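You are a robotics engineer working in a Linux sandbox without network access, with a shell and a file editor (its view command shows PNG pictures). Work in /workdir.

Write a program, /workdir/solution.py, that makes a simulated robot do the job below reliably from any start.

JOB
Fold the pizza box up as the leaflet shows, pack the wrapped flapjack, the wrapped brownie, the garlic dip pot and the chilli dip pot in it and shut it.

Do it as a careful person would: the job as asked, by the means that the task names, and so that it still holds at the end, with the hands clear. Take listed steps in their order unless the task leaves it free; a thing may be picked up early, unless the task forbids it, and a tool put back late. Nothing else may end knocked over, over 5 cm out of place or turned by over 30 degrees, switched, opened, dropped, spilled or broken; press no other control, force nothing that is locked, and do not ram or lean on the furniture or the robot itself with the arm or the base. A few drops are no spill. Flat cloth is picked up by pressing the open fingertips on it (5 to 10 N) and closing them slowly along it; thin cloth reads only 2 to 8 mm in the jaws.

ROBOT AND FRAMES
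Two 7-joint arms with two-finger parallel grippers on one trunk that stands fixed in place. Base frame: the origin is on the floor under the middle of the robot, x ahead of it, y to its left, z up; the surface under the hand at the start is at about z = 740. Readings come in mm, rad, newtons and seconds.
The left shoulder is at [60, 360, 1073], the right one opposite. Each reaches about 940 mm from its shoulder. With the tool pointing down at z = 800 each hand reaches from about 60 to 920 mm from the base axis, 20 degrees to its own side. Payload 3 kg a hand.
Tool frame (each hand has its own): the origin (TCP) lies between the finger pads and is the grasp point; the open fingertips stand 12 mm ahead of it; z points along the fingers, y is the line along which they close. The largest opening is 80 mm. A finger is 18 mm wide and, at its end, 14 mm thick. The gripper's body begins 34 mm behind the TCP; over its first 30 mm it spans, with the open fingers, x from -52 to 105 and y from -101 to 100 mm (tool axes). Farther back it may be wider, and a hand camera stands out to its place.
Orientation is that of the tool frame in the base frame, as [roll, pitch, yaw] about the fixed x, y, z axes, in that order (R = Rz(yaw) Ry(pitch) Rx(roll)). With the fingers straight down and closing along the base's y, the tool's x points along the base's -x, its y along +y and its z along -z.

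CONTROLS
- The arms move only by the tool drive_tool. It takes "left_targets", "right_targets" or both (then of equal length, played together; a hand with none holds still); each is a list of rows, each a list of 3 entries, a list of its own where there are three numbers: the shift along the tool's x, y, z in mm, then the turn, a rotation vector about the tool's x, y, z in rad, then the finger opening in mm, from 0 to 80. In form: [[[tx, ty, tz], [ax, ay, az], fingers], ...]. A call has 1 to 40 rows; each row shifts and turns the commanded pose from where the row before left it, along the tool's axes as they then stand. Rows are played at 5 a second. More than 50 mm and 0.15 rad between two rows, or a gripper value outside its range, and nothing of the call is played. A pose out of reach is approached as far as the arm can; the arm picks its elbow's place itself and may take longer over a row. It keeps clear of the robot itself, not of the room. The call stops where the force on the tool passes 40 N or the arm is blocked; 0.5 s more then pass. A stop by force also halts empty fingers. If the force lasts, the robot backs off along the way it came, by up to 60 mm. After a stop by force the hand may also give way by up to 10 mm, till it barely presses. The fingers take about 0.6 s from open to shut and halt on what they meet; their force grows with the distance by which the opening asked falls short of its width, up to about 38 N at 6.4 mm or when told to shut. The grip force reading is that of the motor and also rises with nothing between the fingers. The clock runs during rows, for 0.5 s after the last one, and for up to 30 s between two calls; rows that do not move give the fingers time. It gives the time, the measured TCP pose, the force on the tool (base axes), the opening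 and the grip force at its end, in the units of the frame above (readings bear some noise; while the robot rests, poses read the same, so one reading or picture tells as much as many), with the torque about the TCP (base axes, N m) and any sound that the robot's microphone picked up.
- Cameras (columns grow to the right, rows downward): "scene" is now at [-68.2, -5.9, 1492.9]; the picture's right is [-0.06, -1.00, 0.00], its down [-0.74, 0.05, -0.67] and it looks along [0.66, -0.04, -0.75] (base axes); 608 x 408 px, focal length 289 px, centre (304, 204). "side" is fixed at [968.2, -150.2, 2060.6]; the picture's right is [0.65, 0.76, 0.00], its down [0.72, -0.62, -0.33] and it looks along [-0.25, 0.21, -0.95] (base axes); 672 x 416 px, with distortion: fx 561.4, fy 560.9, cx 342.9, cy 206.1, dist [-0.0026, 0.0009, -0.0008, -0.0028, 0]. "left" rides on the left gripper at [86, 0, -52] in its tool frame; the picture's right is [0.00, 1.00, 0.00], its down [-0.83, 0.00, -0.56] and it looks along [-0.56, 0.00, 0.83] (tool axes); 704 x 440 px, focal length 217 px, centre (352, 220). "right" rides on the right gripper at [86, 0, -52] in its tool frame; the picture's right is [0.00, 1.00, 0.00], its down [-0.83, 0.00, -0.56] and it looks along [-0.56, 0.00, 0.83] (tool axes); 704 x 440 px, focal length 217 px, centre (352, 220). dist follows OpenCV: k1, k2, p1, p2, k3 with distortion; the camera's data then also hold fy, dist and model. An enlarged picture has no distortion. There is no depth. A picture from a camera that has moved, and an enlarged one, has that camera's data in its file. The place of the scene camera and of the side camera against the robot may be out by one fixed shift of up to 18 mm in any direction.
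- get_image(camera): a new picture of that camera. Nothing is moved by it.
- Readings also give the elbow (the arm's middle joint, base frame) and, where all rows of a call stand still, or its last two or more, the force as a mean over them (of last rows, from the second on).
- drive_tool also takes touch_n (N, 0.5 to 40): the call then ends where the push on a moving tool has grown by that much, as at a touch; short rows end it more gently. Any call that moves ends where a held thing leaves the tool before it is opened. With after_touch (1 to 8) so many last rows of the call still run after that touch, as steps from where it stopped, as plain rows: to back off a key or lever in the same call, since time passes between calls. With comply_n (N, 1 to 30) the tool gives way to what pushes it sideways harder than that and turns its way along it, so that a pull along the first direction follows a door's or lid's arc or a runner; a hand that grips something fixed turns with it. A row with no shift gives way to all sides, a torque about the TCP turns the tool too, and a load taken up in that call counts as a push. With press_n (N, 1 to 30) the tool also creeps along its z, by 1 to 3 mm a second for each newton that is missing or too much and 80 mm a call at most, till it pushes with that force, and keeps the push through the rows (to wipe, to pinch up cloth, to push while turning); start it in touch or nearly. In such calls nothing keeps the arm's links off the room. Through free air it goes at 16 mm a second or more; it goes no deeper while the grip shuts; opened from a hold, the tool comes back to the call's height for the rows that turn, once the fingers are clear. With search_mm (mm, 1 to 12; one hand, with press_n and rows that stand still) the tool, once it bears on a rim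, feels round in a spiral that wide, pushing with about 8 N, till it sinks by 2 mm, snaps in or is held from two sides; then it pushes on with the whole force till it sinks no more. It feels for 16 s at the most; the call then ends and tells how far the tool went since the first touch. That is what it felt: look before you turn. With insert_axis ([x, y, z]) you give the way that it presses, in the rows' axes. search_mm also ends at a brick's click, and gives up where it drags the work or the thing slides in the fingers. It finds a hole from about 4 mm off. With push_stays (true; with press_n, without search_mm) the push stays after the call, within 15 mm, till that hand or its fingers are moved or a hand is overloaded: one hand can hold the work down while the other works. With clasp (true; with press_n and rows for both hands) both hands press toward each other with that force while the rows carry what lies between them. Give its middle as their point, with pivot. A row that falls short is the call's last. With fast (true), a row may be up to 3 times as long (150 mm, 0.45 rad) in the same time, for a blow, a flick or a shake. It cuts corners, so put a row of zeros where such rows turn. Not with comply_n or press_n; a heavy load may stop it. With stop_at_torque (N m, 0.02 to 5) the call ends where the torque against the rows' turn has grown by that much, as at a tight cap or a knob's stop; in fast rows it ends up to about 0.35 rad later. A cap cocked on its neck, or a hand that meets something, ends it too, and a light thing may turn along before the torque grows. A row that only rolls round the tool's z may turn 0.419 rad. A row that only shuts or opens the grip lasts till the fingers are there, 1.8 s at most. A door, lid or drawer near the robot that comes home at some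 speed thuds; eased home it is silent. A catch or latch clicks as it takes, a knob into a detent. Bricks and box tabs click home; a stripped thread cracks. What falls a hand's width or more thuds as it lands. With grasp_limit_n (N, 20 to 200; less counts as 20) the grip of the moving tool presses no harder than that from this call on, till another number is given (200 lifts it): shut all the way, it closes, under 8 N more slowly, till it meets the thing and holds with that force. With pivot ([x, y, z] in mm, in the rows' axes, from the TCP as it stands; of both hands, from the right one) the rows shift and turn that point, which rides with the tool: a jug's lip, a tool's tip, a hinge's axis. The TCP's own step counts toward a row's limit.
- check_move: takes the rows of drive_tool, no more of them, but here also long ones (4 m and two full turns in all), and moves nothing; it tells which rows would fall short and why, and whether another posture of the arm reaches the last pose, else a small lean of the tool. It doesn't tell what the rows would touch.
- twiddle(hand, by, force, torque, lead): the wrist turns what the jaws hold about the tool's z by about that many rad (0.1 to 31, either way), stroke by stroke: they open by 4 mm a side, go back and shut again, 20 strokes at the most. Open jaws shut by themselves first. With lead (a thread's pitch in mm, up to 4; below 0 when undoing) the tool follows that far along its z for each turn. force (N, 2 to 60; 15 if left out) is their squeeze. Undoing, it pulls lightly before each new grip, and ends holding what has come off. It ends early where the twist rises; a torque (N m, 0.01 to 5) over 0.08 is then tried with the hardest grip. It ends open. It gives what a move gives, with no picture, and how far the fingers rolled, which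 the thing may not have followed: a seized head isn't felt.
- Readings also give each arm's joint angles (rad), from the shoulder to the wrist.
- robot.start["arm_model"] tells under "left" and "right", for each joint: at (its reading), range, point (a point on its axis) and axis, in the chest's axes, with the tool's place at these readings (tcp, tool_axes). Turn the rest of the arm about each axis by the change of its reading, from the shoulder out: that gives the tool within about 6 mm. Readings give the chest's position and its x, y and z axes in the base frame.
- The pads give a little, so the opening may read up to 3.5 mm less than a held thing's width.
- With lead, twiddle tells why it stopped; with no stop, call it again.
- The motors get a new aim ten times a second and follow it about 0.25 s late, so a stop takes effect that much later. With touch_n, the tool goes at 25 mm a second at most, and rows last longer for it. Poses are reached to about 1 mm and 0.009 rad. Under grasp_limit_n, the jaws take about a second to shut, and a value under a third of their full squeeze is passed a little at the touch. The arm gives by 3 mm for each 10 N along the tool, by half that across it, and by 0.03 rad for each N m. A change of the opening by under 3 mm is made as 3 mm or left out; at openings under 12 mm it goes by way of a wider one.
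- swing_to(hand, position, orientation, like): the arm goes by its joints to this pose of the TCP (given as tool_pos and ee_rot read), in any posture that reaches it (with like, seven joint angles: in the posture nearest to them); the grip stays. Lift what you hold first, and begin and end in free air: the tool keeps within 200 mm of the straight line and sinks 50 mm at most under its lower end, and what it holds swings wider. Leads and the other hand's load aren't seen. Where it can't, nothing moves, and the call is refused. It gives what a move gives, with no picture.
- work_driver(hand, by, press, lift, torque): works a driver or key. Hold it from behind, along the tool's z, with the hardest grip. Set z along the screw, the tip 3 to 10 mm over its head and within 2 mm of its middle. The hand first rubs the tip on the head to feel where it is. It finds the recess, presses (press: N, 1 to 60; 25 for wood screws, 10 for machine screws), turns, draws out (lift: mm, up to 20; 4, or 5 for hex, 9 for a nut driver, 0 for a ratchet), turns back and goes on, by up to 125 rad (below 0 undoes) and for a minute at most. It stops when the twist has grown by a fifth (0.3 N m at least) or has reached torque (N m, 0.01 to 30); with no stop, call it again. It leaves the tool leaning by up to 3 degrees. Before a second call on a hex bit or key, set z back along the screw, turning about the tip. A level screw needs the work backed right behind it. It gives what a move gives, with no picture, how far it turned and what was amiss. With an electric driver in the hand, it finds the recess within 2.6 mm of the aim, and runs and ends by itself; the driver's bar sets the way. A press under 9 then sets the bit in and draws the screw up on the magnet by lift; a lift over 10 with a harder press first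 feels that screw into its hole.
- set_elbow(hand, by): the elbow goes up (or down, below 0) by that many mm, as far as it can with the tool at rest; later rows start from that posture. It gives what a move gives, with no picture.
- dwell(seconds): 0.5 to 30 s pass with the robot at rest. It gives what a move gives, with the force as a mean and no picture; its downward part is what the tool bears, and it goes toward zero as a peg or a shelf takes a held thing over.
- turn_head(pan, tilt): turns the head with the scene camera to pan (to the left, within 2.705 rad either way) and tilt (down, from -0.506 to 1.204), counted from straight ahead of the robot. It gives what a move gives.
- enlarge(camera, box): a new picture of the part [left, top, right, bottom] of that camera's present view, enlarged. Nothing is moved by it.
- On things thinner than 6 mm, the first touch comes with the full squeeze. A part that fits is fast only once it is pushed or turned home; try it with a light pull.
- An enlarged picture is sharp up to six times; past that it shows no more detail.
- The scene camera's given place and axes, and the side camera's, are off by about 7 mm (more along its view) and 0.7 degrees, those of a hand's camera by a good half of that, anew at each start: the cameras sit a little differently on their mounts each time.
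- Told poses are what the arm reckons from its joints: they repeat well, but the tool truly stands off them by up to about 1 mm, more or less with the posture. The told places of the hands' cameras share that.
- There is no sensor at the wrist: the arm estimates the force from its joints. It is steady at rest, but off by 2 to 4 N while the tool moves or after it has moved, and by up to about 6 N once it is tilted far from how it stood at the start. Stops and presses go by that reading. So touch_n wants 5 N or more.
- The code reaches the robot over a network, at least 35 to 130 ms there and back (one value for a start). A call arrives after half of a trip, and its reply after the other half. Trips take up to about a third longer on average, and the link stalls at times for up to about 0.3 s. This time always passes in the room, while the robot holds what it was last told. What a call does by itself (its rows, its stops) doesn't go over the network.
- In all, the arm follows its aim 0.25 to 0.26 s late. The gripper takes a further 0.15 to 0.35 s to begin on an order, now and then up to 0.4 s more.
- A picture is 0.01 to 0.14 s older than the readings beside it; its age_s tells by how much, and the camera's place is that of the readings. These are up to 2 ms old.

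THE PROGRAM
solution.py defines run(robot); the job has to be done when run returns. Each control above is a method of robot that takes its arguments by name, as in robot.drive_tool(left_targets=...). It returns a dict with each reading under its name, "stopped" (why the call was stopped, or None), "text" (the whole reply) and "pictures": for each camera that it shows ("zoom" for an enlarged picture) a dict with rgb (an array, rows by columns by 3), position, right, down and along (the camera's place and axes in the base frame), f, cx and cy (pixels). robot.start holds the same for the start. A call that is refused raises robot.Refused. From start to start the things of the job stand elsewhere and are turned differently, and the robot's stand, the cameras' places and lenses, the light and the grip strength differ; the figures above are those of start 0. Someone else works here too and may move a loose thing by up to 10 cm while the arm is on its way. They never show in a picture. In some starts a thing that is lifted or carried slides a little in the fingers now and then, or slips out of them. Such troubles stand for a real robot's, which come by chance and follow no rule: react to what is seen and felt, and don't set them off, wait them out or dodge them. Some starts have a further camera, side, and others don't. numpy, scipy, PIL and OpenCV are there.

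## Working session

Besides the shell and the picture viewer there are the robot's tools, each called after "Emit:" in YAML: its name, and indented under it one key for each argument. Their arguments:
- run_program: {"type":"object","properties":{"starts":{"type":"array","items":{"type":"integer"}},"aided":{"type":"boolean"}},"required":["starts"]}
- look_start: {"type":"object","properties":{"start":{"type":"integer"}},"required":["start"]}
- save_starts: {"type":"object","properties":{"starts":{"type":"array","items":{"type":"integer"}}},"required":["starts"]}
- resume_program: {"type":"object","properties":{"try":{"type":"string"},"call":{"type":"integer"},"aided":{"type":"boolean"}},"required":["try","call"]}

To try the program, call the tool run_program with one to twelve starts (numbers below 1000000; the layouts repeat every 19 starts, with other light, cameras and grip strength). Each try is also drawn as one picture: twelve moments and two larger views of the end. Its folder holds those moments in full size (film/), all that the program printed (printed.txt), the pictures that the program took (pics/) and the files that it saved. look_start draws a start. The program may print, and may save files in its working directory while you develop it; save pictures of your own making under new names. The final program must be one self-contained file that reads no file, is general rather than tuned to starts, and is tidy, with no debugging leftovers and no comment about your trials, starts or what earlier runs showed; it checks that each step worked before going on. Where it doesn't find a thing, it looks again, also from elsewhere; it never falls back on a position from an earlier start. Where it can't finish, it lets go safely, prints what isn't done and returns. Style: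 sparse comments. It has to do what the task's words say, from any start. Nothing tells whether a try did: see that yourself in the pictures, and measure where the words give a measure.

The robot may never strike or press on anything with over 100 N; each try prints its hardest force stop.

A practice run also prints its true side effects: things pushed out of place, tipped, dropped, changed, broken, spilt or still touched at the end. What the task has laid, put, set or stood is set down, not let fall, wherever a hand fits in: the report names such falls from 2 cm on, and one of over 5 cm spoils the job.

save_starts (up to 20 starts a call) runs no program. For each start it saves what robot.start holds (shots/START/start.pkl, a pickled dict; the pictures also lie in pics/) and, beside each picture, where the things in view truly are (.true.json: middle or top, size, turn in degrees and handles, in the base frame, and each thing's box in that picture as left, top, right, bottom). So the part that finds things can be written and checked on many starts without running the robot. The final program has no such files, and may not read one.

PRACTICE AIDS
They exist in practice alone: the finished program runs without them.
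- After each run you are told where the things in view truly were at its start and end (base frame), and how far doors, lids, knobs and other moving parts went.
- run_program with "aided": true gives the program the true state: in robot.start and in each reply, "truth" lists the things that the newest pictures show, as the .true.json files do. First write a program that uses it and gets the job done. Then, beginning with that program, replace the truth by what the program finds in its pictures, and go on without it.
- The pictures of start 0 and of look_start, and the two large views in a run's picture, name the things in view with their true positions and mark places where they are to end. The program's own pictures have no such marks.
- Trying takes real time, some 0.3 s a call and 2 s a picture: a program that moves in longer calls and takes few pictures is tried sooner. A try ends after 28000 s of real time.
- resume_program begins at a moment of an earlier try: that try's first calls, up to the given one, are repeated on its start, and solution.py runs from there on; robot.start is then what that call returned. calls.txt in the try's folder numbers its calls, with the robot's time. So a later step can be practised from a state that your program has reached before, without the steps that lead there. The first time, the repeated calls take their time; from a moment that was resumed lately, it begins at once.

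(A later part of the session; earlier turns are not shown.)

Emit:
run_program:
  starts: [0,19,38,57,76,95]
  aided: true

```text
start 0: the program ran to its end; ended at 134 s after 80 calls; force stops 1, the hardest at 40 N; side effects: staff tee was pushed out of place; picture: runs/080_start0/film.png
truly, at the start (base frame, mm): pizza box middle [676.0, 190.0, 741.0], turned -6.0 degrees; wrapped flapjack middle [617.0, -159.0, 761.0], turned -167.0 degrees; pizza box inside top [676.0, 192.0, 743.0], turned -6.0 degrees; wrapped brownie middle [634.0, -234.0, 763.0], turned -167.0 degrees; garlic dip pot middle [640.0, -71.0, 765.0], turned -167.0 degrees; chilli dip pot middle [558.0, -89.0, 765.0], turned -167.0 degrees; green board middle [616.0, -158.0, 745.0], turned -167.0 degrees; pizza box left side middle [566.0, 202.0, 741.0], turned to 0.0 degrees (shut 90.0, open 0.0); pizza box left back ear middle [578.0, 317.0, 741.0], turned to 0.0 degrees (shut 90.0, open 0.0); pizza box inner wall middle [659.0, 30.0, 741.0], turned to 0.0 degrees (shut 90.0, open 0.0); pizza box left front ear middle [553.0, 85.0, 741.0], turned to -0.0 degrees (shut 90.0, open 0.0); pizza box back wall middle [688.0, 306.0, 742.0], turned to 0.2 degrees (shut 90.0, open 0.0); pizza box wall top middle [661.0, 52.0, 741.0], turned to 0.0 degrees (shut 90.0, open 0.0); pizza box front wall middle [664.0, 75.0, 741.0], turned to -0.0 degrees (shut 90.0, open 0.0); pizza box left lid wing middle [599.0, 430.0, 743.0], turned to -0.0 degrees (shut 90.0, open 0.0); pizza box right side middle [787.0, 179.0, 741.0], turned to 0.0 degrees (shut 90.0, open 0.0)
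truly, at the end (base frame, mm): pizza box middle [692.0, 150.0, 742.0], turned -15.0 degrees; wrapped flapjack middle [617.0, -159.0, 761.0], turned -167.0 degrees; pizza box inside top [692.0, 152.0, 743.0], turned -15.0 degrees; wrapped brownie middle [634.0, -234.0, 763.0], turned -167.0 degrees; garlic dip pot middle [640.0, -71.0, 765.0], turned -167.0 degrees; chilli dip pot middle [558.0, -89.0, 765.0], turned -167.0 degrees; pizza box left back ear middle [614.0, 290.0, 742.0], turned to 0.2 degrees (shut 90.0, open 0.0); pizza box left front ear middle [555.0, 65.0, 742.0], turned to 0.3 degrees (shut 90.0, open 0.0); pizza box inner wall middle [651.0, -6.0, 742.0], turned to 0.0 degrees (shut 90.0, open 0.0); pizza box wall top middle [657.0, 16.0, 742.0], turned to 0.0 degrees (shut 90.0, open 0.0); pizza box front wall middle [662.0, 38.0, 742.0], turned to 0.1 degrees (shut 90.0, open 0.0); pizza box left side middle [584.0, 178.0, 742.0], turned to 0.0 degrees (shut 90.0, open 0.0); pizza box left lid wing middle [651.0, 398.0, 742.0], turned to -0.0 degrees (shut 90.0, open 0.0); pizza box back wall middle [721.0, 263.0, 742.0], turned to -0.0 degrees (shut 90.0, open 0.0); green board middle [616.0, -158.0, 745.0], turned -167.0 degrees; pizza box lid middle [749.0, 370.0, 742.0], turned to 0.1 degrees (shut 90.0, open 0.0)
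truly, parts that move: pizza box left side turns from 90 (shut) to 0 (open) degrees: 0 at the start, 0 to 0.1 on the way, 0 at the end; pizza box left back ear turns from 90 (shut) to 0 (open) degrees: 0 at the start, 0 to 0.2 on the way, 0.2 at the end; pizza box inner wall turns from 90 (shut) to 0 (open) degrees: 0 at the start, 0 to 0 on the way, 0 at the end; pizza box left front ear turns from 90 (shut) to 0 (open) degrees: -0 at the start, -0 to 0.3 on the way, 0.3 at the end; pizza box back wall turns from 90 (shut) to 0 (open) degrees: 0.2 at the start, 0 to 0.2 on the way, -0 at the end; pizza box wall top turns from 90 (shut) to 0 (open) degrees: 0 at the start, 0 to 0 on the way, 0 at the end; pizza box front wall turns from 90 (shut) to 0 (open) degrees: -0 at the start, -0 to 0.2 on the way, 0.1 at the end; pizza box left lid wing turns from 90 (shut) to 0 (open) degrees: -0 at the start, -0 to -0 on the way, -0 at the end
clearing the blank: stopped in row 4 (right hand): the force on the tool passed its limit at 40 N (the reading

start 19: the program ran to its end; ended at 135 s after 86 calls; force stops 1, the hardest at 63 N; side effects: none; picture: runs/080_start19/film.png
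truly, at the start (base frame, mm): pizza box middle [676.0, 190.0, 741.0], turned -6.0 degrees; wrapped flapjack middle [617.0, -159.0, 761.0], turned -167.0 degrees; pizza box inside top [676.0, 192.0, 743.0], turned -6.0 degrees; wrapped brownie middle [633.0, -234.0, 763.0], turned -167.0 degrees; garlic dip pot middle [640.0, -71.0, 765.0], turned -167.0 degrees; chilli dip pot middle [558.0, -89.0, 765.0], turned -167.0 degrees; pizza box left back ear middle [578.0, 317.0, 741.0], turned to 0.0 degrees (shut 90.0, open 0.0); pizza box back wall middle [689.0, 306.0, 742.0], turned to 0.2 degrees (shut 90.0, open 0.0); pizza box left side middle [566.0, 202.0, 741.0], turned to 0.0 degrees (shut 90.0, open 0.0); green board middle [616.0, -158.0, 745.0], turned -167.0 degrees; pizza box left lid wing middle [599.0, 430.0, 743.0], turned to -0.0 degrees (shut 90.0, open 0.0); pizza box lid middle [700.0, 416.0, 743.0], turned to 0.4 degrees (shut 90.0, open 0.0); pizza box right back ear middle [799.0, 293.0, 742.0], turned to 0.0 degrees (shut 90.0, open 0.0); pizza box right side middle [787.0, 178.0, 741.0], turned to 0.0 degrees (shut 90.0, open 0.0); pizza box front wall middle [664.0, 74.0, 741.0], turned to -0.0 degrees (shut 90.0, open 0.0); pizza box left front ear middle [553.0, 85.0, 741.0], turned to -0.0 degrees (shut 90.0, open 0.0)
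truly, at the end (base frame, mm): pizza box middle [684.0, 160.0, 741.0], turned -8.0 degrees; wrapped flapjack middle [617.0, -159.0, 761.0], turned -167.0 degrees; pizza box inside top [684.0, 162.0, 743.0], turned -8.0 degrees; wrapped brownie middle [633.0, -234.0, 763.0], turned -167.0 degrees; garlic dip pot middle [640.0, -71.0, 765.0], turned -167.0 degrees; chilli dip pot middle [558.0, -89.0, 765.0], turned -167.0 degrees; pizza box left back ear middle [591.0, 291.0, 742.0], turned to 0.1 degrees (shut 90.0, open 0.0); pizza box left front ear middle [557.0, 60.0, 742.0], turned to 0.2 degrees (shut 90.0, open 0.0); pizza box inner wall middle [661.0, 1.0, 742.0], turned to -0.0 degrees (shut 90.0, open 0.0); pizza box wall top middle [664.0, 23.0, 742.0], turned to -0.0 degrees (shut 90.0, open 0.0); pizza box front wall middle [667.0, 45.0, 742.0], turned to 0.5 degrees (shut 90.0, open 0.0); pizza box left lid wing middle [616.0, 403.0, 743.0], turned to 0.7 degrees (shut 90.0, open 0.0); pizza box left side middle [574.0, 176.0, 742.0], turned to 0.8 degrees (shut 90.0, open 0.0); pizza box back wall middle [701.0, 275.0, 742.0], turned to 0.2 degrees (shut 90.0, open 0.0); pizza box lid middle [717.0, 385.0, 743.0], turned to 0.5 degrees (shut 90.0, open 0.0); green board middle [616.0, -158.0, 745.0], turned -167.0 degrees
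truly, parts that move: pizza box left back ear turns from 90 (shut) to 0 (open) degrees: 0 at the start, 0 to 0.1 on the way, 0.1 at the end; pizza box back wall turns from 90 (shut) to 0 (open) degrees: 0.2 at the start, 0.2 to 0.4 on the way, 0.2 at the end; pizza box left side turns from 90 (shut) to 0 (open) degrees: 0 at the start, 0 to 0.8 on the way, 0.8 at the end; pizza box left lid wing turns from 90 (shut) to 0 (open) degrees: -0 at the start, -0 to 0.7 on the way, 0.7 at the end; pizza box lid turns from 90 (shut) to 0 (open) degrees: 0.4 at the start, 0.2 to 0.5 on the way, 0.5 at the end; pizza box right back ear turns from 90 (shut) to 0 (open) degrees: 0 at the start, 0 to 0 on the way, 0 at the end; pizza box right side turns from 90 (shut) to 0 (open) degrees: 0 at the start, 0 to 0.1 on the way, 0.1 at the end; pizza box front wall turns from 90 (shut) to 0 (open) degrees: -0 at the start, -0 to 0.5 on the way, 0.5 at the end
clearing the blank: stopped in row 4 (right hand): the force on the tool passed its limit at 63 N (the reading

start 38: the program ran to its end; ended at 131 s after 82 calls; force stops 1, the hardest at 40 N; side effects: none; picture: runs/080_start38/film.png
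truly, at the start (base frame, mm): pizza box middle [676.0, 190.0, 741.0], turned -6.0 degrees; wrapped flapjack middle [617.0, -159.0, 761.0], turned -167.0 degrees; pizza box inside top [676.0, 192.0, 743.0], turned -6.0 degrees; wrapped brownie middle [633.0, -234.0, 763.0], turned -167.0 degrees; garlic dip pot middle [640.0, -71.0, 765.0], turned -167.0 degrees; chilli dip pot middle [558.0, -89.0, 765.0], turned -167.0 degrees; green board middle [616.0, -158.0, 745.0], turned -167.0 degrees; pizza box left side middle [566.0, 202.0, 741.0], turned to 0.0 degrees (shut 90.0, open 0.0); pizza box left back ear middle [578.0, 317.0, 741.0], turned to 0.0 degrees (shut 90.0, open 0.0); pizza box left front ear middle [553.0, 85.0, 741.0], turned to -0.0 degrees (shut 90.0, open 0.0); pizza box back wall middle [689.0, 306.0, 742.0], turned to 0.2 degrees (shut 90.0, open 0.0); small flame crown middle [615.0, -460.0, 757.0], turned -90.0 degrees; pizza box front wall middle [664.0, 74.0, 741.0], turned to -0.0 degrees (shut 90.0, open 0.0); pizza box wall top middle [661.0, 52.0, 741.0], turned to 0.0 degrees (shut 90.0, open 0.0); pizza box inner wall middle [659.0, 29.0, 741.0], turned to 0.0 degrees (shut 90.0, open 0.0); pizza box left lid wing middle [599.0, 430.0, 743.0], turned to -0.0 degrees (shut 90.0, open 0.0)
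truly, at the end (base frame, mm): pizza box middle [686.0, 154.0, 742.0], turned -9.0 degrees; wrapped flapjack middle [617.0, -159.0, 761.0], turned -167.0 degrees; pizza box inside top [686.0, 155.0, 743.0], turned -9.0 degrees; wrapped brownie middle [633.0, -234.0, 763.0], turned -167.0 degrees; garlic dip pot middle [640.0, -71.0, 765.0], turned -167.0 degrees; chilli dip pot middle [558.0, -89.0, 765.0], turned -167.0 degrees; pizza box left back ear middle [595.0, 286.0, 742.0], turned to 0.1 degrees (shut 90.0, open 0.0); pizza box left front ear middle [557.0, 56.0, 742.0], turned to 0.0 degrees (shut 90.0, open 0.0); pizza box inner wall middle [660.0, -6.0, 742.0], turned to -0.0 degrees (shut 90.0, open 0.0); pizza box wall top middle [663.0, 16.0, 742.0], turned to -0.0 degrees (shut 90.0, open 0.0); pizza box front wall middle [667.0, 39.0, 742.0], turned to 0.0 degrees (shut 90.0, open 0.0); pizza box left lid wing middle [623.0, 397.0, 742.0], turned to -0.0 degrees (shut 90.0, open 0.0); pizza box left side middle [576.0, 172.0, 742.0], turned to 0.1 degrees (shut 90.0, open 0.0); pizza box back wall middle [705.0, 268.0, 741.0], turned to -0.0 degrees (shut 90.0, open 0.0); green board middle [616.0, -158.0, 745.0], turned -167.0 degrees; pizza box lid middle [723.0, 378.0, 742.0], turned to 0.1 degrees (shut 90.0, open 0.0)
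truly, parts that move: pizza box left side turns from 90 (shut) to 0 (open) degrees: 0 at the start, 0 to 0.1 on the way, 0.1 at the end; pizza box left back ear turns from 90 (shut) to 0 (open) degrees: 0 at the start, 0 to 0.1 on the way, 0.1 at the end; pizza box left front ear turns from 90 (shut) to 0 (open) degrees: -0 at the start, -0 to -0 on the way, 0 at the end; pizza box back wall turns from 90 (shut) to 0 (open) degrees: 0.2 at the start, -0 to 0.4 on the way, -0 at the end; pizza box front wall turns from 90 (shut) to 0 (open) degrees: -0 at the start, -0 to -0 on the way, 0 at the end; pizza box wall top turns from 90 (shut) to 0 (open) degrees: 0 at the start, 0 to 0 on the way, -0 at the end; pizza box inner wall turns from 90 (shut) to 0 (open) degrees: 0 at the start, 0 to 0 on the way, -0 at the end; pizza box left lid wing turns from 90 (shut) to 0 (open) degrees: -0 at the start, -0 to -0 on the way, -0 at the end
clearing the blank: stopped in row 2 (right hand): the force on the tool passed its limit at 40 N (the reading

start 57: the program ran to its end; ended at 267 s after 160 calls; force stops 5, the hardest at 105 N; side effects: none; picture: runs/080_start57/film.png
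truly, at the start (base frame, mm): pizza box middle [676.0, 190.0, 741.0], turned -6.0 degrees; wrapped flapjack middle [617.0, -159.0, 761.0], turned -167.0 degrees; pizza box inside top [676.0, 192.0, 743.0], turned -6.0 degrees; wrapped brownie middle [634.0, -234.0, 763.0], turned -167.0 degrees; garlic dip pot middle [640.0, -71.0, 765.0], turned -167.0 degrees; chilli dip pot middle [558.0, -89.0, 765.0], turned -167.0 degrees; green board middle [616.0, -158.0, 745.0], turned -167.0 degrees; pizza box inner wall middle [659.0, 30.0, 741.0], turned to 0.0 degrees (shut 90.0, open 0.0); pizza box left side middle [566.0, 202.0, 741.0], turned to 0.0 degrees (shut 90.0, open 0.0); pizza box wall top middle [661.0, 52.0, 741.0], turned to 0.0 degrees (shut 90.0, open 0.0); pizza box left back ear middle [578.0, 317.0, 741.0], turned to 0.0 degrees (shut 90.0, open 0.0); small flame crown middle [615.0, -460.0, 757.0], turned -90.0 degrees; pizza box front wall middle [664.0, 75.0, 741.0], turned to -0.0 degrees (shut 90.0, open 0.0); pizza box left front ear middle [553.0, 85.0, 741.0], turned to -0.0 degrees (shut 90.0, open 0.0); burner cap middle [695.0, -460.0, 748.0], turned -90.0 degrees; pizza box right front ear middle [774.0, 62.0, 742.0], turned to 0.0 degrees (shut 90.0, open 0.0)
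truly, at the end (base frame, mm): pizza box middle [675.0, 167.0, 742.0], turned -19.0 degrees; wrapped flapjack middle [616.0, -162.0, 761.0], turned -168.0 degrees; pizza box inside top [675.0, 169.0, 743.0], turned -19.0 degrees; wrapped brownie middle [632.0, -237.0, 763.0], turned -168.0 degrees; garlic dip pot middle [641.0, -74.0, 765.0], turned -168.0 degrees; chilli dip pot middle [558.0, -92.0, 765.0], turned -168.0 degrees; pizza box left back ear middle [608.0, 313.0, 742.0], turned to 0.4 degrees (shut 90.0, open 0.0); pizza box inner wall middle [622.0, 15.0, 742.0], turned to -0.0 degrees (shut 90.0, open 0.0); pizza box left side middle [570.0, 204.0, 742.0], turned to 1.3 degrees (shut 90.0, open 0.0); pizza box left front ear middle [531.0, 93.0, 742.0], turned to 0.9 degrees (shut 90.0, open 0.0); pizza box wall top middle [629.0, 36.0, 742.0], turned to -0.0 degrees (shut 90.0, open 0.0); pizza box front wall middle [637.0, 57.0, 742.0], turned to 0.8 degrees (shut 90.0, open 0.0); green board middle [616.0, -161.0, 745.0], turned -168.0 degrees; pizza box back wall middle [713.0, 277.0, 742.0], turned to 0.0 degrees (shut 90.0, open 0.0); pizza box left lid wing middle [654.0, 418.0, 743.0], turned to -0.0 degrees (shut 90.0, open 0.0); pizza box right front ear middle [741.0, 20.0, 742.0], turned to 0.7 degrees (shut 90.0, open 0.0)
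truly, parts that move: pizza box inner wall turns from 90 (shut) to 0 (open) degrees: 0 at the start, 0 to 0 on the way, -0 at the end; pizza box left side turns from 90 (shut) to 0 (open) degrees: 0 at the start, 0 to 1.3 on the way, 1.3 at the end; pizza box wall top turns from 90 (shut) to 0 (open) degrees: 0 at the start, 0 to 0 on the way, -0 at the end; pizza box left back ear turns from 90 (shut) to 0 (open) degrees: 0 at the start, 0 to 0.4 on the way, 0.4 at the end; pizza box front wall turns from 90 (shut) to 0 (open) degrees: -0 at the start, -0 to 1.1 on the way, 0.8 at the end; pizza box left front ear turns from 90 (shut) to 0 (open) degrees: -0 at the start, -0 to 1.1 on the way, 0.9 at the end; pizza box right front ear turns from 90 (shut) to 0 (open) degrees: 0 at the start, 0 to 0.7 on the way, 0.7 at the end; pizza box left lid wing turns from 90 (shut) to 0 (open) degrees: -0 at the start, -0 to -0 on the way, -0 at the end
clearing the blank: stopped in row 3 (right hand): the force on the tool passed its limit at 70 N (the reading
clearing the blank: stopped in row 2 (right hand): the force on the tool passed its limit at 74 N (the reading
clearing the blank: stopped in row 4 (right hand): the force on the tool passed its limit at 105 N (the readin
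clearing the blank: stopped in row 3 (right hand): the force on the tool passed its limit at 84 N (the reading
clearing the blank: stopped in row 3 (right hand): the force on the tool passed its limit at 47 N (the reading
Stopped: the blank does not come clear
Not done: first side eased, second side eased, first side up, second side up, back ears in, front ears in, fro

start 76: the program ran to its end; ended at 260 s after 159 calls; force stops 4, the hardest at 95 N; side effects: none; picture: runs/080_start76/film.png
truly, at the start (base frame, mm): pizza box middle [676.0, 190.0, 741.0], turned -6.0 degrees; wrapped flapjack middle [617.0, -159.0, 761.0], turned -167.0 degrees; pizza box inside top [676.0, 192.0, 743.0], turned -6.0 degrees; wrapped brownie middle [634.0, -234.0, 763.0], turned -167.0 degrees; garlic dip pot middle [640.0, -71.0, 765.0], turned -167.0 degrees; chilli dip pot middle [558.0, -89.0, 765.0], turned -167.0 degrees; green board middle [616.0, -158.0, 745.0], turned -167.0 degrees; pizza box left back ear middle [578.0, 317.0, 741.0], turned to 0.0 degrees (shut 90.0, open 0.0); small flame crown middle [615.0, -460.0, 757.0], turned -90.0 degrees; pizza box left side middle [566.0, 202.0, 741.0], turned to 0.0 degrees (shut 90.0, open 0.0); burner cap middle [695.0, -460.0, 748.0], turned -90.0 degrees; pizza box back wall middle [688.0, 306.0, 742.0], turned to 0.2 degrees (shut 90.0, open 0.0); pizza box left lid wing middle [599.0, 430.0, 743.0], turned to -0.0 degrees (shut 90.0, open 0.0); pizza box left front ear middle [553.0, 85.0, 741.0], turned to -0.0 degrees (shut 90.0, open 0.0); pizza box lid middle [700.0, 416.0, 743.0], turned to 0.4 degrees (shut 90.0, open 0.0); pizza box front wall middle [664.0, 75.0, 741.0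], turned to -0.0 degrees (shut 90.0, open 0.0)
truly, at the end (base frame, mm): pizza box middle [710.0, 154.0, 742.0], turned -14.0 degrees; wrapped flapjack middle [617.0, -159.0, 761.0], turned -167.0 degrees; pizza box inside top [710.0, 155.0, 743.0], turned -14.0 degrees; wrapped brownie middle [634.0, -234.0, 763.0], turned -167.0 degrees; garlic dip pot middle [640.0, -71.0, 765.0], turned -167.0 degrees; chilli dip pot middle [558.0, -89.0, 765.0], turned -167.0 degrees; pizza box left front ear middle [574.0, 67.0, 742.0], turned to 1.3 degrees (shut 90.0, open 0.0); pizza box left back ear middle [631.0, 293.0, 742.0], turned to 0.8 degrees (shut 90.0, open 0.0); pizza box left side middle [602.0, 181.0, 742.0], turned to 0.4 degrees (shut 90.0, open 0.0); pizza box inner wall middle [670.0, -3.0, 742.0], turned to -0.0 degrees (shut 90.0, open 0.0); pizza box wall top middle [676.0, 19.0, 742.0], turned to -0.0 degrees (shut 90.0, open 0.0); pizza box front wall middle [681.0, 41.0, 742.0], turned to 0.8 degrees (shut 90.0, open 0.0); green board middle [616.0, -158.0, 745.0], turned -167.0 degrees; pizza box left lid wing middle [668.0, 402.0, 742.0], turned to -0.0 degrees (shut 90.0, open 0.0); pizza box back wall middle [739.0, 266.0, 742.0], turned to 0.0 degrees (shut 90.0, open 0.0); pizza box lid middle [766.0, 374.0, 742.0], turned to 0.4 degrees (shut 90.0, open 0.0)
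truly, parts that move: pizza box left back ear turns from 90 (shut) to 0 (open) degrees: 0 at the start, 0 to 0.8 on the way, 0.8 at the end; pizza box left side turns from 90 (shut) to 0 (open) degrees: 0 at the start, 0 to 0.4 on the way, 0.4 at the end; pizza box back wall turns from 90 (shut) to 0 (open) degrees: 0.2 at the start, 0 to 0.9 on the way, 0 at the end; pizza box left lid wing turns from 90 (shut) to 0 (open) degrees: -0 at the start, -0 to -0 on the way, -0 at the end; pizza box left front ear turns from 90 (shut) to 0 (open) degrees: -0 at the start, -0 to 1.4 on the way, 1.3 at the end; pizza box lid turns from 90 (shut) to 0 (open) degrees: 0.4 at the start, 0 to 1.1 on the way, 0.4 at the end; pizza box front wall turns from 90 (shut) to 0 (open) degrees: -0 at the start, -0 to 1 on the way, 0.8 at the end; pizza box inner wall turns from 90 (shut) to 0 (open) degrees: 0 at the start, 0 to 0 on the way, -0 at the end
clearing the blank: stopped in row 3 (right hand): the force on the tool passed its limit at 80 N (the reading
clearing the blank: stopped in row 3 (right hand): the force on the tool passed its limit at 43 N (the reading
clearing the blank: stopped in row 3 (right hand): the force on the tool passed its limit at 95 N (the reading
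clearing the blank: stopped in row 4 (right hand): the force on the tool passed its limit at 70 N (the reading
Stopped: the blank does not come clear
Not done: first side eased, second side eased, first side up, second side up, back ears in, front ears in, fro

start 95: the program ran to its end; ended at 126 s after 85 calls; force stops 1, the hardest at 57 N; side effects: none; picture: runs/080_start95/film.png
truly, at the start (base frame, mm): pizza box middle [676.0, 190.0, 741.0], turned -6.0 degrees; wrapped flapjack middle [617.0, -159.0, 761.0], turned -167.0 degrees; pizza box inside top [676.0, 192.0, 743.0], turned -6.0 degrees; wrapped brownie middle [634.0, -234.0, 763.0], turned -167.0 degrees; garlic dip pot middle [640.0, -71.0, 765.0], turned -167.0 degrees; chilli dip pot middle [558.0, -89.0, 765.0], turned -167.0 degrees; green board middle [616.0, -158.0, 745.0], turned -167.0 degrees; pizza box left side middle [566.0, 202.0, 741.0], turned to 0.0 degrees (shut 90.0, open 0.0); pizza box left back ear middle [578.0, 317.0, 741.0], turned to 0.0 degrees (shut 90.0, open 0.0); pizza box left front ear middle [553.0, 85.0, 741.0], turned to -0.0 degrees (shut 90.0, open 0.0); pizza box back wall middle [688.0, 306.0, 742.0], turned to 0.2 degrees (shut 90.0, open 0.0); pizza box front wall middle [664.0, 75.0, 741.0], turned to -0.0 degrees (shut 90.0, open 0.0); pizza box left lid wing middle [599.0, 430.0, 743.0], turned to -0.0 degrees (shut 90.0, open 0.0); small flame crown middle [615.0, -460.0, 757.0], turned -90.0 degrees; pizza box wall top middle [661.0, 52.0, 741.0], turned to 0.0 degrees (shut 90.0, open 0.0); pizza box inner wall middle [659.0, 30.0, 741.0], turned to 0.0 degrees (shut 90.0, open 0.0)
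truly, at the end (base frame, mm): pizza box middle [680.0, 158.0, 742.0], turned -9.0 degrees; wrapped flapjack middle [617.0, -159.0, 761.0], turned -167.0 degrees; pizza box inside top [681.0, 159.0, 743.0], turned -9.0 degrees; wrapped brownie middle [634.0, -234.0, 763.0], turned -167.0 degrees; garlic dip pot middle [640.0, -71.0, 765.0], turned -167.0 degrees; chilli dip pot middle [558.0, -89.0, 765.0], turned -167.0 degrees; pizza box left front ear middle [552.0, 60.0, 742.0], turned to 0.5 degrees (shut 90.0, open 0.0); pizza box left back ear middle [590.0, 290.0, 742.0], turned to 0.3 degrees (shut 90.0, open 0.0); pizza box inner wall middle [654.0, -2.0, 742.0], turned to -0.0 degrees (shut 90.0, open 0.0); pizza box wall top middle [658.0, 20.0, 742.0], turned to -0.0 degrees (shut 90.0, open 0.0); pizza box front wall middle [662.0, 43.0, 742.0], turned to 0.5 degrees (shut 90.0, open 0.0); pizza box left lid wing middle [617.0, 401.0, 742.0], turned to -0.0 degrees (shut 90.0, open 0.0); pizza box left side middle [571.0, 176.0, 742.0], turned to 0.1 degrees (shut 90.0, open 0.0); pizza box back wall middle [699.0, 272.0, 742.0], turned to 0.1 degrees (shut 90.0, open 0.0); pizza box lid middle [717.0, 382.0, 742.0], turned to 0.5 degrees (shut 90.0, open 0.0); green board middle [616.0, -158.0, 745.0], turned -167.0 degrees
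truly, parts that move: pizza box left side turns from 90 (shut) to 0 (open) degrees: 0 at the start, 0 to 0.1 on the way, 0.1 at the end; pizza box left back ear turns from 90 (shut) to 0 (open) degrees: 0 at the start, 0 to 0.3 on the way, 0.3 at the end; pizza box left front ear turns from 90 (shut) to 0 (open) degrees: -0 at the start, -0 to 0.5 on the way, 0.5 at the end; pizza box back wall turns from 90 (shut) to 0 (open) degrees: 0.2 at the start, 0.1 to 0.3 on the way, 0.1 at the end; pizza box front wall turns from 90 (shut) to 0 (open) degrees: -0 at the start, -0 to 0.5 on the way, 0.5 at the end; pizza box left lid wing turns from 90 (shut) to 0 (open) degrees: -0 at the start, -0 to -0 on the way, -0 at the end; pizza box wall top turns from 90 (shut) to 0 (open) degrees: 0 at the start, 0 to 0 on the way, -0 at the end; pizza box inner wall turns from 90 (shut) to 0 (open) degrees: 0 at the start, 0 to 0 on the way, -0 at the end
clearing the blank: stopped in row 3 (right hand): the force on the tool passed its limit at 57 N (the reading
```

```bash
cd /workdir; for s in 19 95 38 0; do echo "--- $s"; W=150 ./R 080_start$s 'covered' END | grep -v '^END' | grep -v 'travel:' | sed 's/stopped in row.*limit//' | head -42; done
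```

```text
--- 19
 == covered 106 [-74.2 330.7 0.] [37.6 356.2 0.]
 == glance @14 err [0. -0.5 -0.3] [0.82] 
[15 22] approach:806<uncover:883 l[-41 341 101]F[0 -2 0]o80 r[-41 -85 11]F[0 0 1]o0g18 
[16 24] uncover:884<start:1387 l[-40 341 12]F[1 -2 2]o80 
[17 27] uncover:885<start:1387 l[-41 341 13]F[0 -2 3]o8g21 box=[679 187 742 -9 0]
[18 29] uncover:889<start:1387 l[-41 305 16]F[1 0 -1]o7g21 box=[682 152 742 -8 0] tee=[725 592 784]
[19 32] press:217<uncover:890 r[-39 -85 6]F[-5 -3 17]o0g18 
[20 33] press:223<uncover:890 r[-39 -84 5]F[-7 -5 24]o0g19 
[21 34] press:223<uncover:890 r[-39 -84 5]F[-8 -6 26]o0g18 
[22 36] uncover:892<start:1387 l[-41 311 16]F[0 -4 -2]o7g21 (rF[-7 -4 26]) box=[684 153 741 -8 0]
[23 37] uncover:892<start:1387 l[-41 315 16]F[1 -6 0]o7g20 (rF[-6 -2 26]) Fl=-1.8 tee=[725 595 784]
[24 38] uncover:892<start:1387 l[-40 319 16]F[1 -10 0]o7g21 (rF[-4 0 25]) 
[25 40] uncover:892<start:1387 l[-40 326 16]F[0 -9 -1]o7g21 (rF[-2 2 24]) box=[685 159 741 -8 0] Fl=-3.9 tee=[727 601 783]
[26 41] uncover:898<start:1387 (lF[0 -8 -1]) r[-38 -82 5]F[-5 -1 27]o0g18 
[27 42] uncover:892<start:1387 l[-40 329 16]F[1 -14 0]o7g20 (rF[-4 1 27]) 
[28 43] uncover:892<start:1387 l[-40 335 17]F[0 -14 0]o7g20 (rF[-2 4 26]) box=[686 164 741 -8 0] tee=[729 607 783]
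[29 45] uncover:892<start:1387 l[-40 343 17]F[1 -7 -1]o7g20 (rF[-3 3 27]) STOP  a
PRINT clearing the blank:  at 63 N (the readings are from after the stop); the co
[30 46] let_go:818<start:1391 l[-40 343 16]F[0 -1 -1]o70 r[-37 -81 6]F[-1 -1 3]o0 Fl=-1.2
[31 48] let_go:822<start:1391 l[-40 325 63]F[1 -1 -1]o70 r[-37 -97 53]F[0 2 0]o0 
 == calibrate [685.5 169.2 -8.4] err [-0.5 -0.8 -0.4] [0.95, 0.93, 0.95, 0.96, 1.0, 0.99] {'scene': array([-11.9, 1.8, -3.9, 0.2, 0.2, 0.2]), 'left': 
 == covered 35 [-73.1 341.1 0.] [27.5 354.7 0.]
 == glance @45 err [-0.5 -0.8 -0.4] [0.89] 
[46 71] approach:806<uncover:883 l[-29 340 100]F[0 -1 1]o80 r[-29 -66 10]F[-1 1 1]o0 
[47 73] uncover:884<start:1387 l[-29 339 11]F[1 -2 1]o80 tee=[732 610 781]
[48 79] uncover:885<start:1387 l[-30 339 11]F[0 -2 1]o6g8 
[49 81] uncover:889<start:1387 l[-29 323 15]F[1 0 0]o6g8 box=[684 158 741 -9 0] tee=[731 603 781]
[50 84] press:217<uncover:890 r[-28 -65 5]F[-3 -2 14]o0 
[51 85] press:223<uncover:890 r[-28 -65 5]F[-6 -4 21]o0 
[52 86] press:223<uncover:890 r[-28 -65 5]F[-8 -6 26]o0 
[53 88] uncover:892<start:1387 l[-29 329 15]F[2 -1 0]o6g8 (rF[-8 -6 26]) 
[54 90] uncover:892<start:1387 l[-29 335 15]F[1 -4 2]o6g8 (rF[-7 -5 26]) box=[686 159 741 -9 0] tee=[731 606 781]
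[55 91] uncover:892<start:1387 l[-29 341 15]F[2 -4 3]o6g8 (rF[-7 -5 26]) 
[56 92] uncover:892<start:1387 l[-29 346 15]F[0 -3 1]o6g7 (rF[-7 -5 26]) tee=[732 610 781]
[57 94] uncover:892<start:1387 l[-29 352 15]F[2 -5 0]o6g8 (rF[-7 -5 26]) tee=[733 613 781]
[58 95] uncover:892<start:1387 l[-29 358 15]F[1 -5 0]o6g8 (rF[-7 -5 26]) tee=[734 618 781]
[59 96] uncover:892<start:1387 l[-29 363 15]F[1 -6 0]o6g8 (rF[-6 -4 25]) tee=[735 621 781]
[60 98] uncover:892<start:1387 l[-29 370 15]F[1 -3 0]o6g7 (rF[-6 -3 25]) tee=[735 626 781]
[61 99] uncover:892<start:1387 l[-30 376 15]F[1 -3 -1]o6g7 (rF[-6 -3 25]) tee=[736 630 781]
[62 100] uncover:892<start:1387 l[-29 383 15]F[1 -3 0]o6g8 (rF[-6 -3 25]) tee=[737 634 781]
[63 102] uncover:892<start:1387 l[-29 388 15]F[2 -2 0]o6g8 (rF[-6 -3 25]) tee=[737 638 781]
[64 103] uncover:892<start:1387 l[-30 394 15]F[2 -2 1]o6g8 (rF[-5 -3 25]) tee=[738 643 781]
--- 95
 == covered 113 [-75.5 329.3 0.] [36.3 357.1 0.]
 == glance @14 err [-0.6 1.3 0.] [0.81] 
[15 23] approach:806<uncover:883 l[-41 340 101]F[-1 -1 0]o80 r[-40 -85 12]F[1 0 1]o0g18 
[16 25] uncover:884<start:1387 l[-41 340 12]F[-1 -1 2]o80 
[17 28] uncover:885<start:1387 l[-41 340 12]F[0 -1 2]o9g15 box=[679 187 742 -9 0]
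[18 30] uncover:889<start:1387 l[-41 305 16]F[0 0 -1]o8g15 box=[678 153 742 -9 0] tee=[723 593 784]
[19 33] press:217<uncover:890 r[-40 -85 7]F[-3 -4 16]o0g19 
[20 34] press:223<uncover:890 r[-40 -85 7]F[-6 -6 23]o0g18 
[21 35] press:223<uncover:890 r[-40 -84 7]F[-7 -7 27]o0g18 
[22 36] uncover:892<start:1387 l[-41 310 17]F[-1 -2 0]o8g14 (rF[-6 -7 27]) tee=[723 595 784]
[23 38] uncover:892<start:1387 l[-41 316 17]F[0 -3 0]o8g14 (rF[-5 -5 28]) tee=[723 597 784]
[24 40] uncover:892<start:1387 l[-41 323 16]F[-1 -2 0]o8g14 (rF[-5 -5 28]) tee=[723 600 784]
[25 41] uncover:892<start:1387 l[-40 327 16]F[-1 -5 0]o8g14 (rF[-5 -4 28]) tee=[724 602 784]
[26 42] uncover:892<start:1387 l[-40 331 16]F[-1 -7 0]o8g14 (rF[-4 -3 27]) box=[680 155 741 -9 0] Fl=-2.1 tee=[725 604 783]
[27 44] uncover:892<start:1387 l[-39 335 16]F[0 -11 0]o8g14 (rF[-2 0 26]) tee=[725 607 783]
[28 45] uncover:892<start:1387 l[-38 339 16]F[0 0 -1]o8g14 STOP  at 57 N (the rea
PRINT clearing the blank:  at 57 N (the readings are from after the stop); the co
[29 47] let_go:818<start:1391 l[-39 338 16]F[-1 -1 0]o70 r[-38 -82 7]F[0 1 1]o0 
[30 48] let_go:822<start:1391 l[-38 321 62]F[1 0 0]o70 r[-38 -98 54]F[1 0 0]o0 
 == calibrate [680.2 160.7 -9.2] err [-0.8 1.7 -0.2] [0.99, 0.97, 0.97, 0.88, 1.0, 0.99] {'scene': array([-18.5, 1.7, -5.7, 0.4, 0.1, 0.3]), 'left': a
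 == covered 14 [-8.2 345.1 0.] [12.2 356.3 0.]
 == glance @44 err [-0.8 1.7 -0.2] [0.92] 
[45 72] approach:806<uncover:883 l[0 339 100]F[1 0 0]o80 r[2 -56 11]F[1 -1 1]o0 
[46 74] uncover:884<start:1387 l[0 339 11]F[0 0 0]o80 
[47 76] uncover:885<start:1387 l[0 339 11]F[-1 -1 0]o3g27 
[48 77] uncover:889<start:1387 l[0 334 15]F[1 0 0]o3g27 box=[680 157 742 -9 0]
[49 80] press:217<uncover:890 r[3 -55 7]F[-4 -6 18]o0 
[50 81] press:223<uncover:890 r[3 -55 6]F[-6 -8 25]o0 
[51 82] press:223<uncover:890 r[3 -55 7]F[-8 -8 27]o0 
[52 84] uncover:892<start:1387 l[0 339 16]F[0 -1 -1]o3g27 (rF[-7 -7 26]) 
[53 86] uncover:892<start:1387 l[0 345 15]F[0 0 -1]o3g27 (rF[-7 -7 26]) 
[54 87] uncover:892<start:1387 l[0 352 15]F[0 0 0]o3g27 (rF[-7 -7 26]) 
[55 88] uncover:892<start:1387 l[0 357 15]F[1 -2 0]o3g27 (rF[-7 -7 26]) tee=[727 613 782]
[56 90] uncover:892<start:1387 l[-1 363 16]F[0 -1 1]o3g27 (rF[-7 -7 26]) 
[57 91] uncover:892<start:1387 l[0 369 16]F[-1 -1 -1]o3g27 (rF[-7 -7 26]) tee=[727 615 783]
[58 92] uncover:892<start:1387 l[0 375 15]F[-1 -1 -1]o3g27 (rF[-7 -7 26]) tee=[728 617 782]
[59 94] uncover:892<start:1387 l[0 381 16]F[1 -1 1]o3g27 (rF[-7 -7 26]) tee=[727 620 782]
[60 95] uncover:892<start:1387 l[-1 388 16]F[0 -1 0]o3g27 (rF[-6 -7 27]) tee=[727 622 782]
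[61 96] uncover:892<start:1387 l[0 393 15]F[-1 -1 0]o3g28 (rF[-6 -6 27]) tee=[727 626 782]
[62 98] uncover:892<start:1387 l[-1 399 15]F[0 -1 0]o3g27 (rF[-6 -7 27]) tee=[727 630 782]
[63 99] uncover:892<start:1387 l[0 404 15]F[-1 -2 0]o3g27 (rF[-6 -6 27]) tee=[727 634 782]
[64 101] uncover:892<start:1387 l[-1 411 16]F[1 -1 1]o3g27 (rF[-6 -6 27]) tee=[726 639 782]
--- 38
 == covered 103 [-74.1 330.8 0.] [38.1 356.1 0.]
 == glance @14 err [0.1 -0.4 -0.2] [0.75] 
[15 24] approach:806<uncover:883 l[-39 341 100]F[-1 0 0]o80 r[-38 -84 11]F[1 1 0]o0g17 
[16 26] uncover:884<start:1387 l[-39 340 12]F[-2 0 2]o80 
[17 29] uncover:885<start:1387 l[-38 340 13]F[-2 0 2]o7g20 box=[680 188 742 -9 0]
[18 32] uncover:889<start:1387 l[-38 306 16]F[-3 0 1]o7g19 box=[682 154 742 -8 0] tee=[726 594 784]
[19 34] press:217<uncover:890 r[-38 -84 6]F[-5 -4 15]o0g17 
[20 36] press:223<uncover:890 r[-38 -84 6]F[-6 -5 22]o0g17 
[21 37] press:223<uncover:890 r[-38 -84 6]F[-8 -7 27]o0g17 
[22 38] uncover:892<start:1387 l[-39 311 16]F[-2 -2 1]o7g19 (rF[-7 -6 27]) 
[23 40] uncover:892<start:1387 l[-39 313 17]F[-1 1 1]o7g19 STOP  at 40 N (the rea
PRINT clearing the blank:  at 40 N (the readings are from after the stop); the co
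[24 42] let_go:818<start:1391 l[-39 313 16]F[-2 0 1]o71 r[-37 -83 6]F[0 2 3]o0 
[25 43] let_go:822<start:1391 l[-39 295 63]F[-1 0 0]o71 r[-37 -99 53]F[2 2 0]o0 
 == calibrate [683.2 155.3 -8.6] err [0.2 0.3 -0.6] [0.94, 0.91, 0.93, 0.95, 1.0, 0.99] {'scene': array([-6.1, -11.3, 2.1, 0.3, -0.2, 0.6]), 'left': a
 == covered 70 [-74.9 334.1 0.] [37.1 355. 0.]
 == glance @39 err [0.2 0.3 -0.6] [0.85] 
[40 69] approach:806<uncover:883 l[-53 339 100]F[-2 0 0]o80 r[-53 -53 10]F[1 1 2]o0 
[41 71] uncover:884<start:1387 l[-52 339 11]F[-1 1 1]o80 
[42 75] uncover:885<start:1387 l[-53 340 11]F[-1 1 1]o8g15 box=[685 154 741 -10 0] tee=[728 595 784]
[43 76] uncover:889<start:1387 l[-53 337 15]F[-2 1 0]o8g15 box=[685 152 742 -10 0]
[44 79] press:217<uncover:890 r[-52 -52 6]F[-3 -5 18]o0 
[45 80] press:223<uncover:890 r[-52 -52 6]F[-5 -7 24]o0 
[46 81] press:223<uncover:890 r[-52 -52 6]F[-6 -8 28]o0 
[47 83] uncover:892<start:1387 l[-53 342 15]F[-1 -3 0]o8g15 (rF[-5 -6 27]) box=[687 153 741 -10 0]
[48 84] uncover:892<start:1387 l[-53 346 15]F[-2 -6 0]o8g15 (rF[-4 -3 26]) tee=[728 598 784]
[49 86] uncover:892<start:1387 l[-52 350 15]F[-2 -9 -1]o8g14 (rF[-3 0 24]) box=[688 155 741 -10 0] Fl=-2.0 tee=[729 600 784]
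[50 86] uncover:898<start:1387 (lF[-2 -9 -1]) r[-51 -49 6]F[-4 0 27]o0 
[51 88] uncover:892<start:1387 l[-53 357 15]F[-1 -9 0]o8g14 (rF[-3 0 27]) tee=[730 604 783]
[52 89] uncover:892<start:1387 l[-52 360 15]F[-1 -13 0]o8g15 (rF[-3 2 25]) Fl=-4.6 tee=[731 606 783]
[53 91] uncover:892<start:1387 l[-52 366 15]F[-1 -16 0]o8g15 (rF[-1 4 25]) box=[688 157 741 -9 0] tee=[732 609 783]
[54 92] uncover:898<start:1387 (lF[-1 -16 0]) r[-51 -47 6]F[-3 4 28]o0 
[55 93] uncover:892<start:1387 l[-52 370 15]F[-1 -17 1]o8g14 (rF[-2 4 28]) tee=[733 611 783]
[56 95] uncover:892<start:1387 l[-53 385 15]F[-1 0 1]o8g13 (rF[-3 4 28]) Fl=-0.6 tee=[737 623 782]
[57 97] uncover:892<start:1387 l[-53 390 15]F[-1 -1 1]o8g13 (rF[-2 4 28]) tee=[739 626 782]
[58 98] uncover:892<start:1387 l[-53 397 15]F[-1 -1 1]o8g13 (rF[-3 4 28]) tee=[741 631 782]
[59 100] uncover:892<start:1387 l[-53 402 15]F[-1 -1 1]o8g13 (rF[-3 4 28]) tee=[743 634 782]
[60 101] uncover:892<start:1387 l[-53 408 15]F[-1 0 1]o8g13 (rF[-3 3 28]) tee=[745 640 782]
[61 102] uncover:892<start:1387 l[-53 415 15]F[-1 -1 1]o8g14 (rF[-3 3 28]) tee=[747 645 782]
[62 104] uncover:899<start:1387 l[-53 415 15]F[-2 -1 0]o60 (rF[-3 3 28]) tee=[751 646 782]
[63 107] uncover:900<start:1387 l[-53 414 29]F[-1 0 0]o60 r[-53 -53 29]F[0 1 -2]o0 box=[686 154 742 -9 0]
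 == calibrate [685.9 153.4 -9.4] err [-0.1 -0.6 -0.4] [1.0, 0.99, 1.0, 1.0, 1.0, 0.99] {'scene': array([-5.7, -5.6, -1.4, 0. , -0.3, 0.4]), 'left': ar
--- 0
 == covered 118 [-76.1 330.5 0.] [39.6 357.7 0.]
 == glance @14 err [-0.1 0.1 0.] [0.8] 
[15 24] approach:806<uncover:883 l[-42 339 100]F[-2 0 2]o80 r[-43 -85 11]F[-1 1 1]o0g30 
[16 26] uncover:884<start:1387 l[-42 339 11]F[-1 -1 4]o80 
[17 32] uncover:885<start:1387 l[-42 339 12]F[0 0 4]o8g20 box=[679 187 742 -10 0]
[18 34] uncover:889<start:1387 l[-41 305 15]F[0 1 1]o8g20 box=[678 152 742 -10 0] tee=[723 593 784]
[19 37] press:217<uncover:890 r[-42 -85 6]F[-6 -3 17]o0g29 
[20 38] press:223<uncover:890 r[-41 -85 6]F[-8 -5 24]o0g29 
[21 40] press:223<uncover:890 r[-41 -84 6]F[-10 -6 28]o0g29 
[22 42] uncover:892<start:1387 l[-42 310 15]F[0 0 2]o8g20 (rF[-9 -5 28]) 
[23 43] uncover:892<start:1387 l[-42 317 17]F[-1 -2 4]o8g19 (rF[-8 -4 30]) STOP  
PRINT clearing the blank:  at 40 N (the readings are from after the stop); the co
[24 45] let_go:818<start:1391 l[-42 317 16]F[-1 -1 3]o69 r[-40 -84 6]F[-1 3 2]o70 box=[689 151 741 -12 0]
[25 47] let_go:822<start:1391 l[-42 300 62]F[0 1 1]o70 r[-40 -100 53]F[-2 2 0]o70 Fl=-0.9
 == calibrate [689.3 151.1 -12.3] err [0.3 0.1 -0.3] [0.96, 0.95, 0.96, 0.94, 1.0, 0.98] {'scene': array([4.1, 0.2, -2.9, 0.6, -0.1, -0.1]), 'left': a
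 == covered 30 [-75.9 337.5 0.] [-8.6 354.9 0.]
 == glance @39 err [0.3 0.1 -0.3] [0.89] 
[40 72] approach:806<uncover:883 l[-59 340 99]F[-1 0 1]o80 r[-59 -50 11]F[-1 1 1]o0g30 
[41 74] uncover:884<start:1387 l[-60 340 13]F[0 2 9]o80 tee=[724 594 782]
[42 80] uncover:885<start:1387 l[-60 340 12]F[-1 0 5]o6g20 box=[691 150 742 -15 0] tee=[726 594 782]
[43 82] uncover:889<start:1387 l[-60 340 15]F[0 1 2]o6g19 
[44 84] press:217<uncover:890 r[-59 -49 6]F[-4 -4 17]o0g30 
[45 86] press:223<uncover:890 r[-59 -49 6]F[-6 -6 24]o0g30 
[46 87] press:223<uncover:890 r[-58 -49 6]F[-7 -7 28]o0g30 
[47 89] uncover:892<start:1387 l[-60 346 15]F[0 -2 1]o6g20 (rF[-7 -7 27]) tee=[727 598 782]
[48 90] uncover:892<start:1387 l[-60 352 14]F[0 -2 2]o6g19 (rF[-7 -6 27]) tee=[728 603 782]
[49 92] uncover:892<start:1387 l[-60 358 14]F[-1 -2 2]o6g20 (rF[-6 -6 27]) tee=[729 608 782]
[50 93] uncover:892<start:1387 l[-60 364 15]F[0 -1 3]o6g19 (rF[-6 -6 27]) tee=[731 613 782]
[51 95] uncover:892<start:1387 l[-60 370 15]F[-2 -2 1]o6g19 (rF[-6 -6 27]) tee=[733 619 782]
[52 96] uncover:892<start:1387 l[-60 376 15]F[-1 -1 2]o6g20 (rF[-6 -5 27]) tee=[734 625 782]
[53 98] uncover:892<start:1387 l[-60 381 15]F[-1 -2 1]o6g19 (rF[-6 -5 27]) tee=[736 631 781]
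[54 99] uncover:892<start:1387 l[-60 387 15]F[-2 -1 3]o6g19 (rF[-6 -5 27]) box=[693 151 741 -15 0] tee=[737 636 781]
[55 100] uncover:892<start:1387 l[-60 394 15]F[0 -1 2]o6g20 (rF[-6 -5 27]) tee=[739 642 781]
[56 102] uncover:892<start:1387 l[-60 399 15]F[0 -1 2]o6g19 (rF[-6 -5 27]) tee=[740 648 781]
[57 103] uncover:892<start:1387 l[-60 405 15]F[0 0 2]o6g20 (rF[-6 -5 27]) tee=[742 654 781]
[58 105] uncover:892<start:1387 l[-60 411 15]F[-1 -1 1]o6g19 (rF[-6 -5 27]) tee=[743 660 781]
[59 106] uncover:892<start:1387 l[-60 417 15]F[-1 -3 1]o6g20 (rF[-5 -4 27]) tee=[744 664 781]
[60 108] uncover:899<start:1387 l[-60 417 15]F[-1 -1 1]o60 (rF[-5 -4 27]) tee=[743 667 781]
[61 111] uncover:900<start:1387 l[-60 417 31]F[1 1 2]o60 r[-60 -49 30]F[-2 1 0]o0g29 
 == calibrate [691.6 150.2 -14.4] err [-0.4 0.2 0.6] [1.0, 0.99, 1.0, 0.97, 1.0, 1.0] {'scene': array([3.5, 3.4, -4.2, 0.6, -0.2, -0.3]), 'left': arra
 == covered 0
 == food @73 wrapped flapjack [617.8 -157.1 750. 15.] err [0.8 1.9 2.] [0.92]
```

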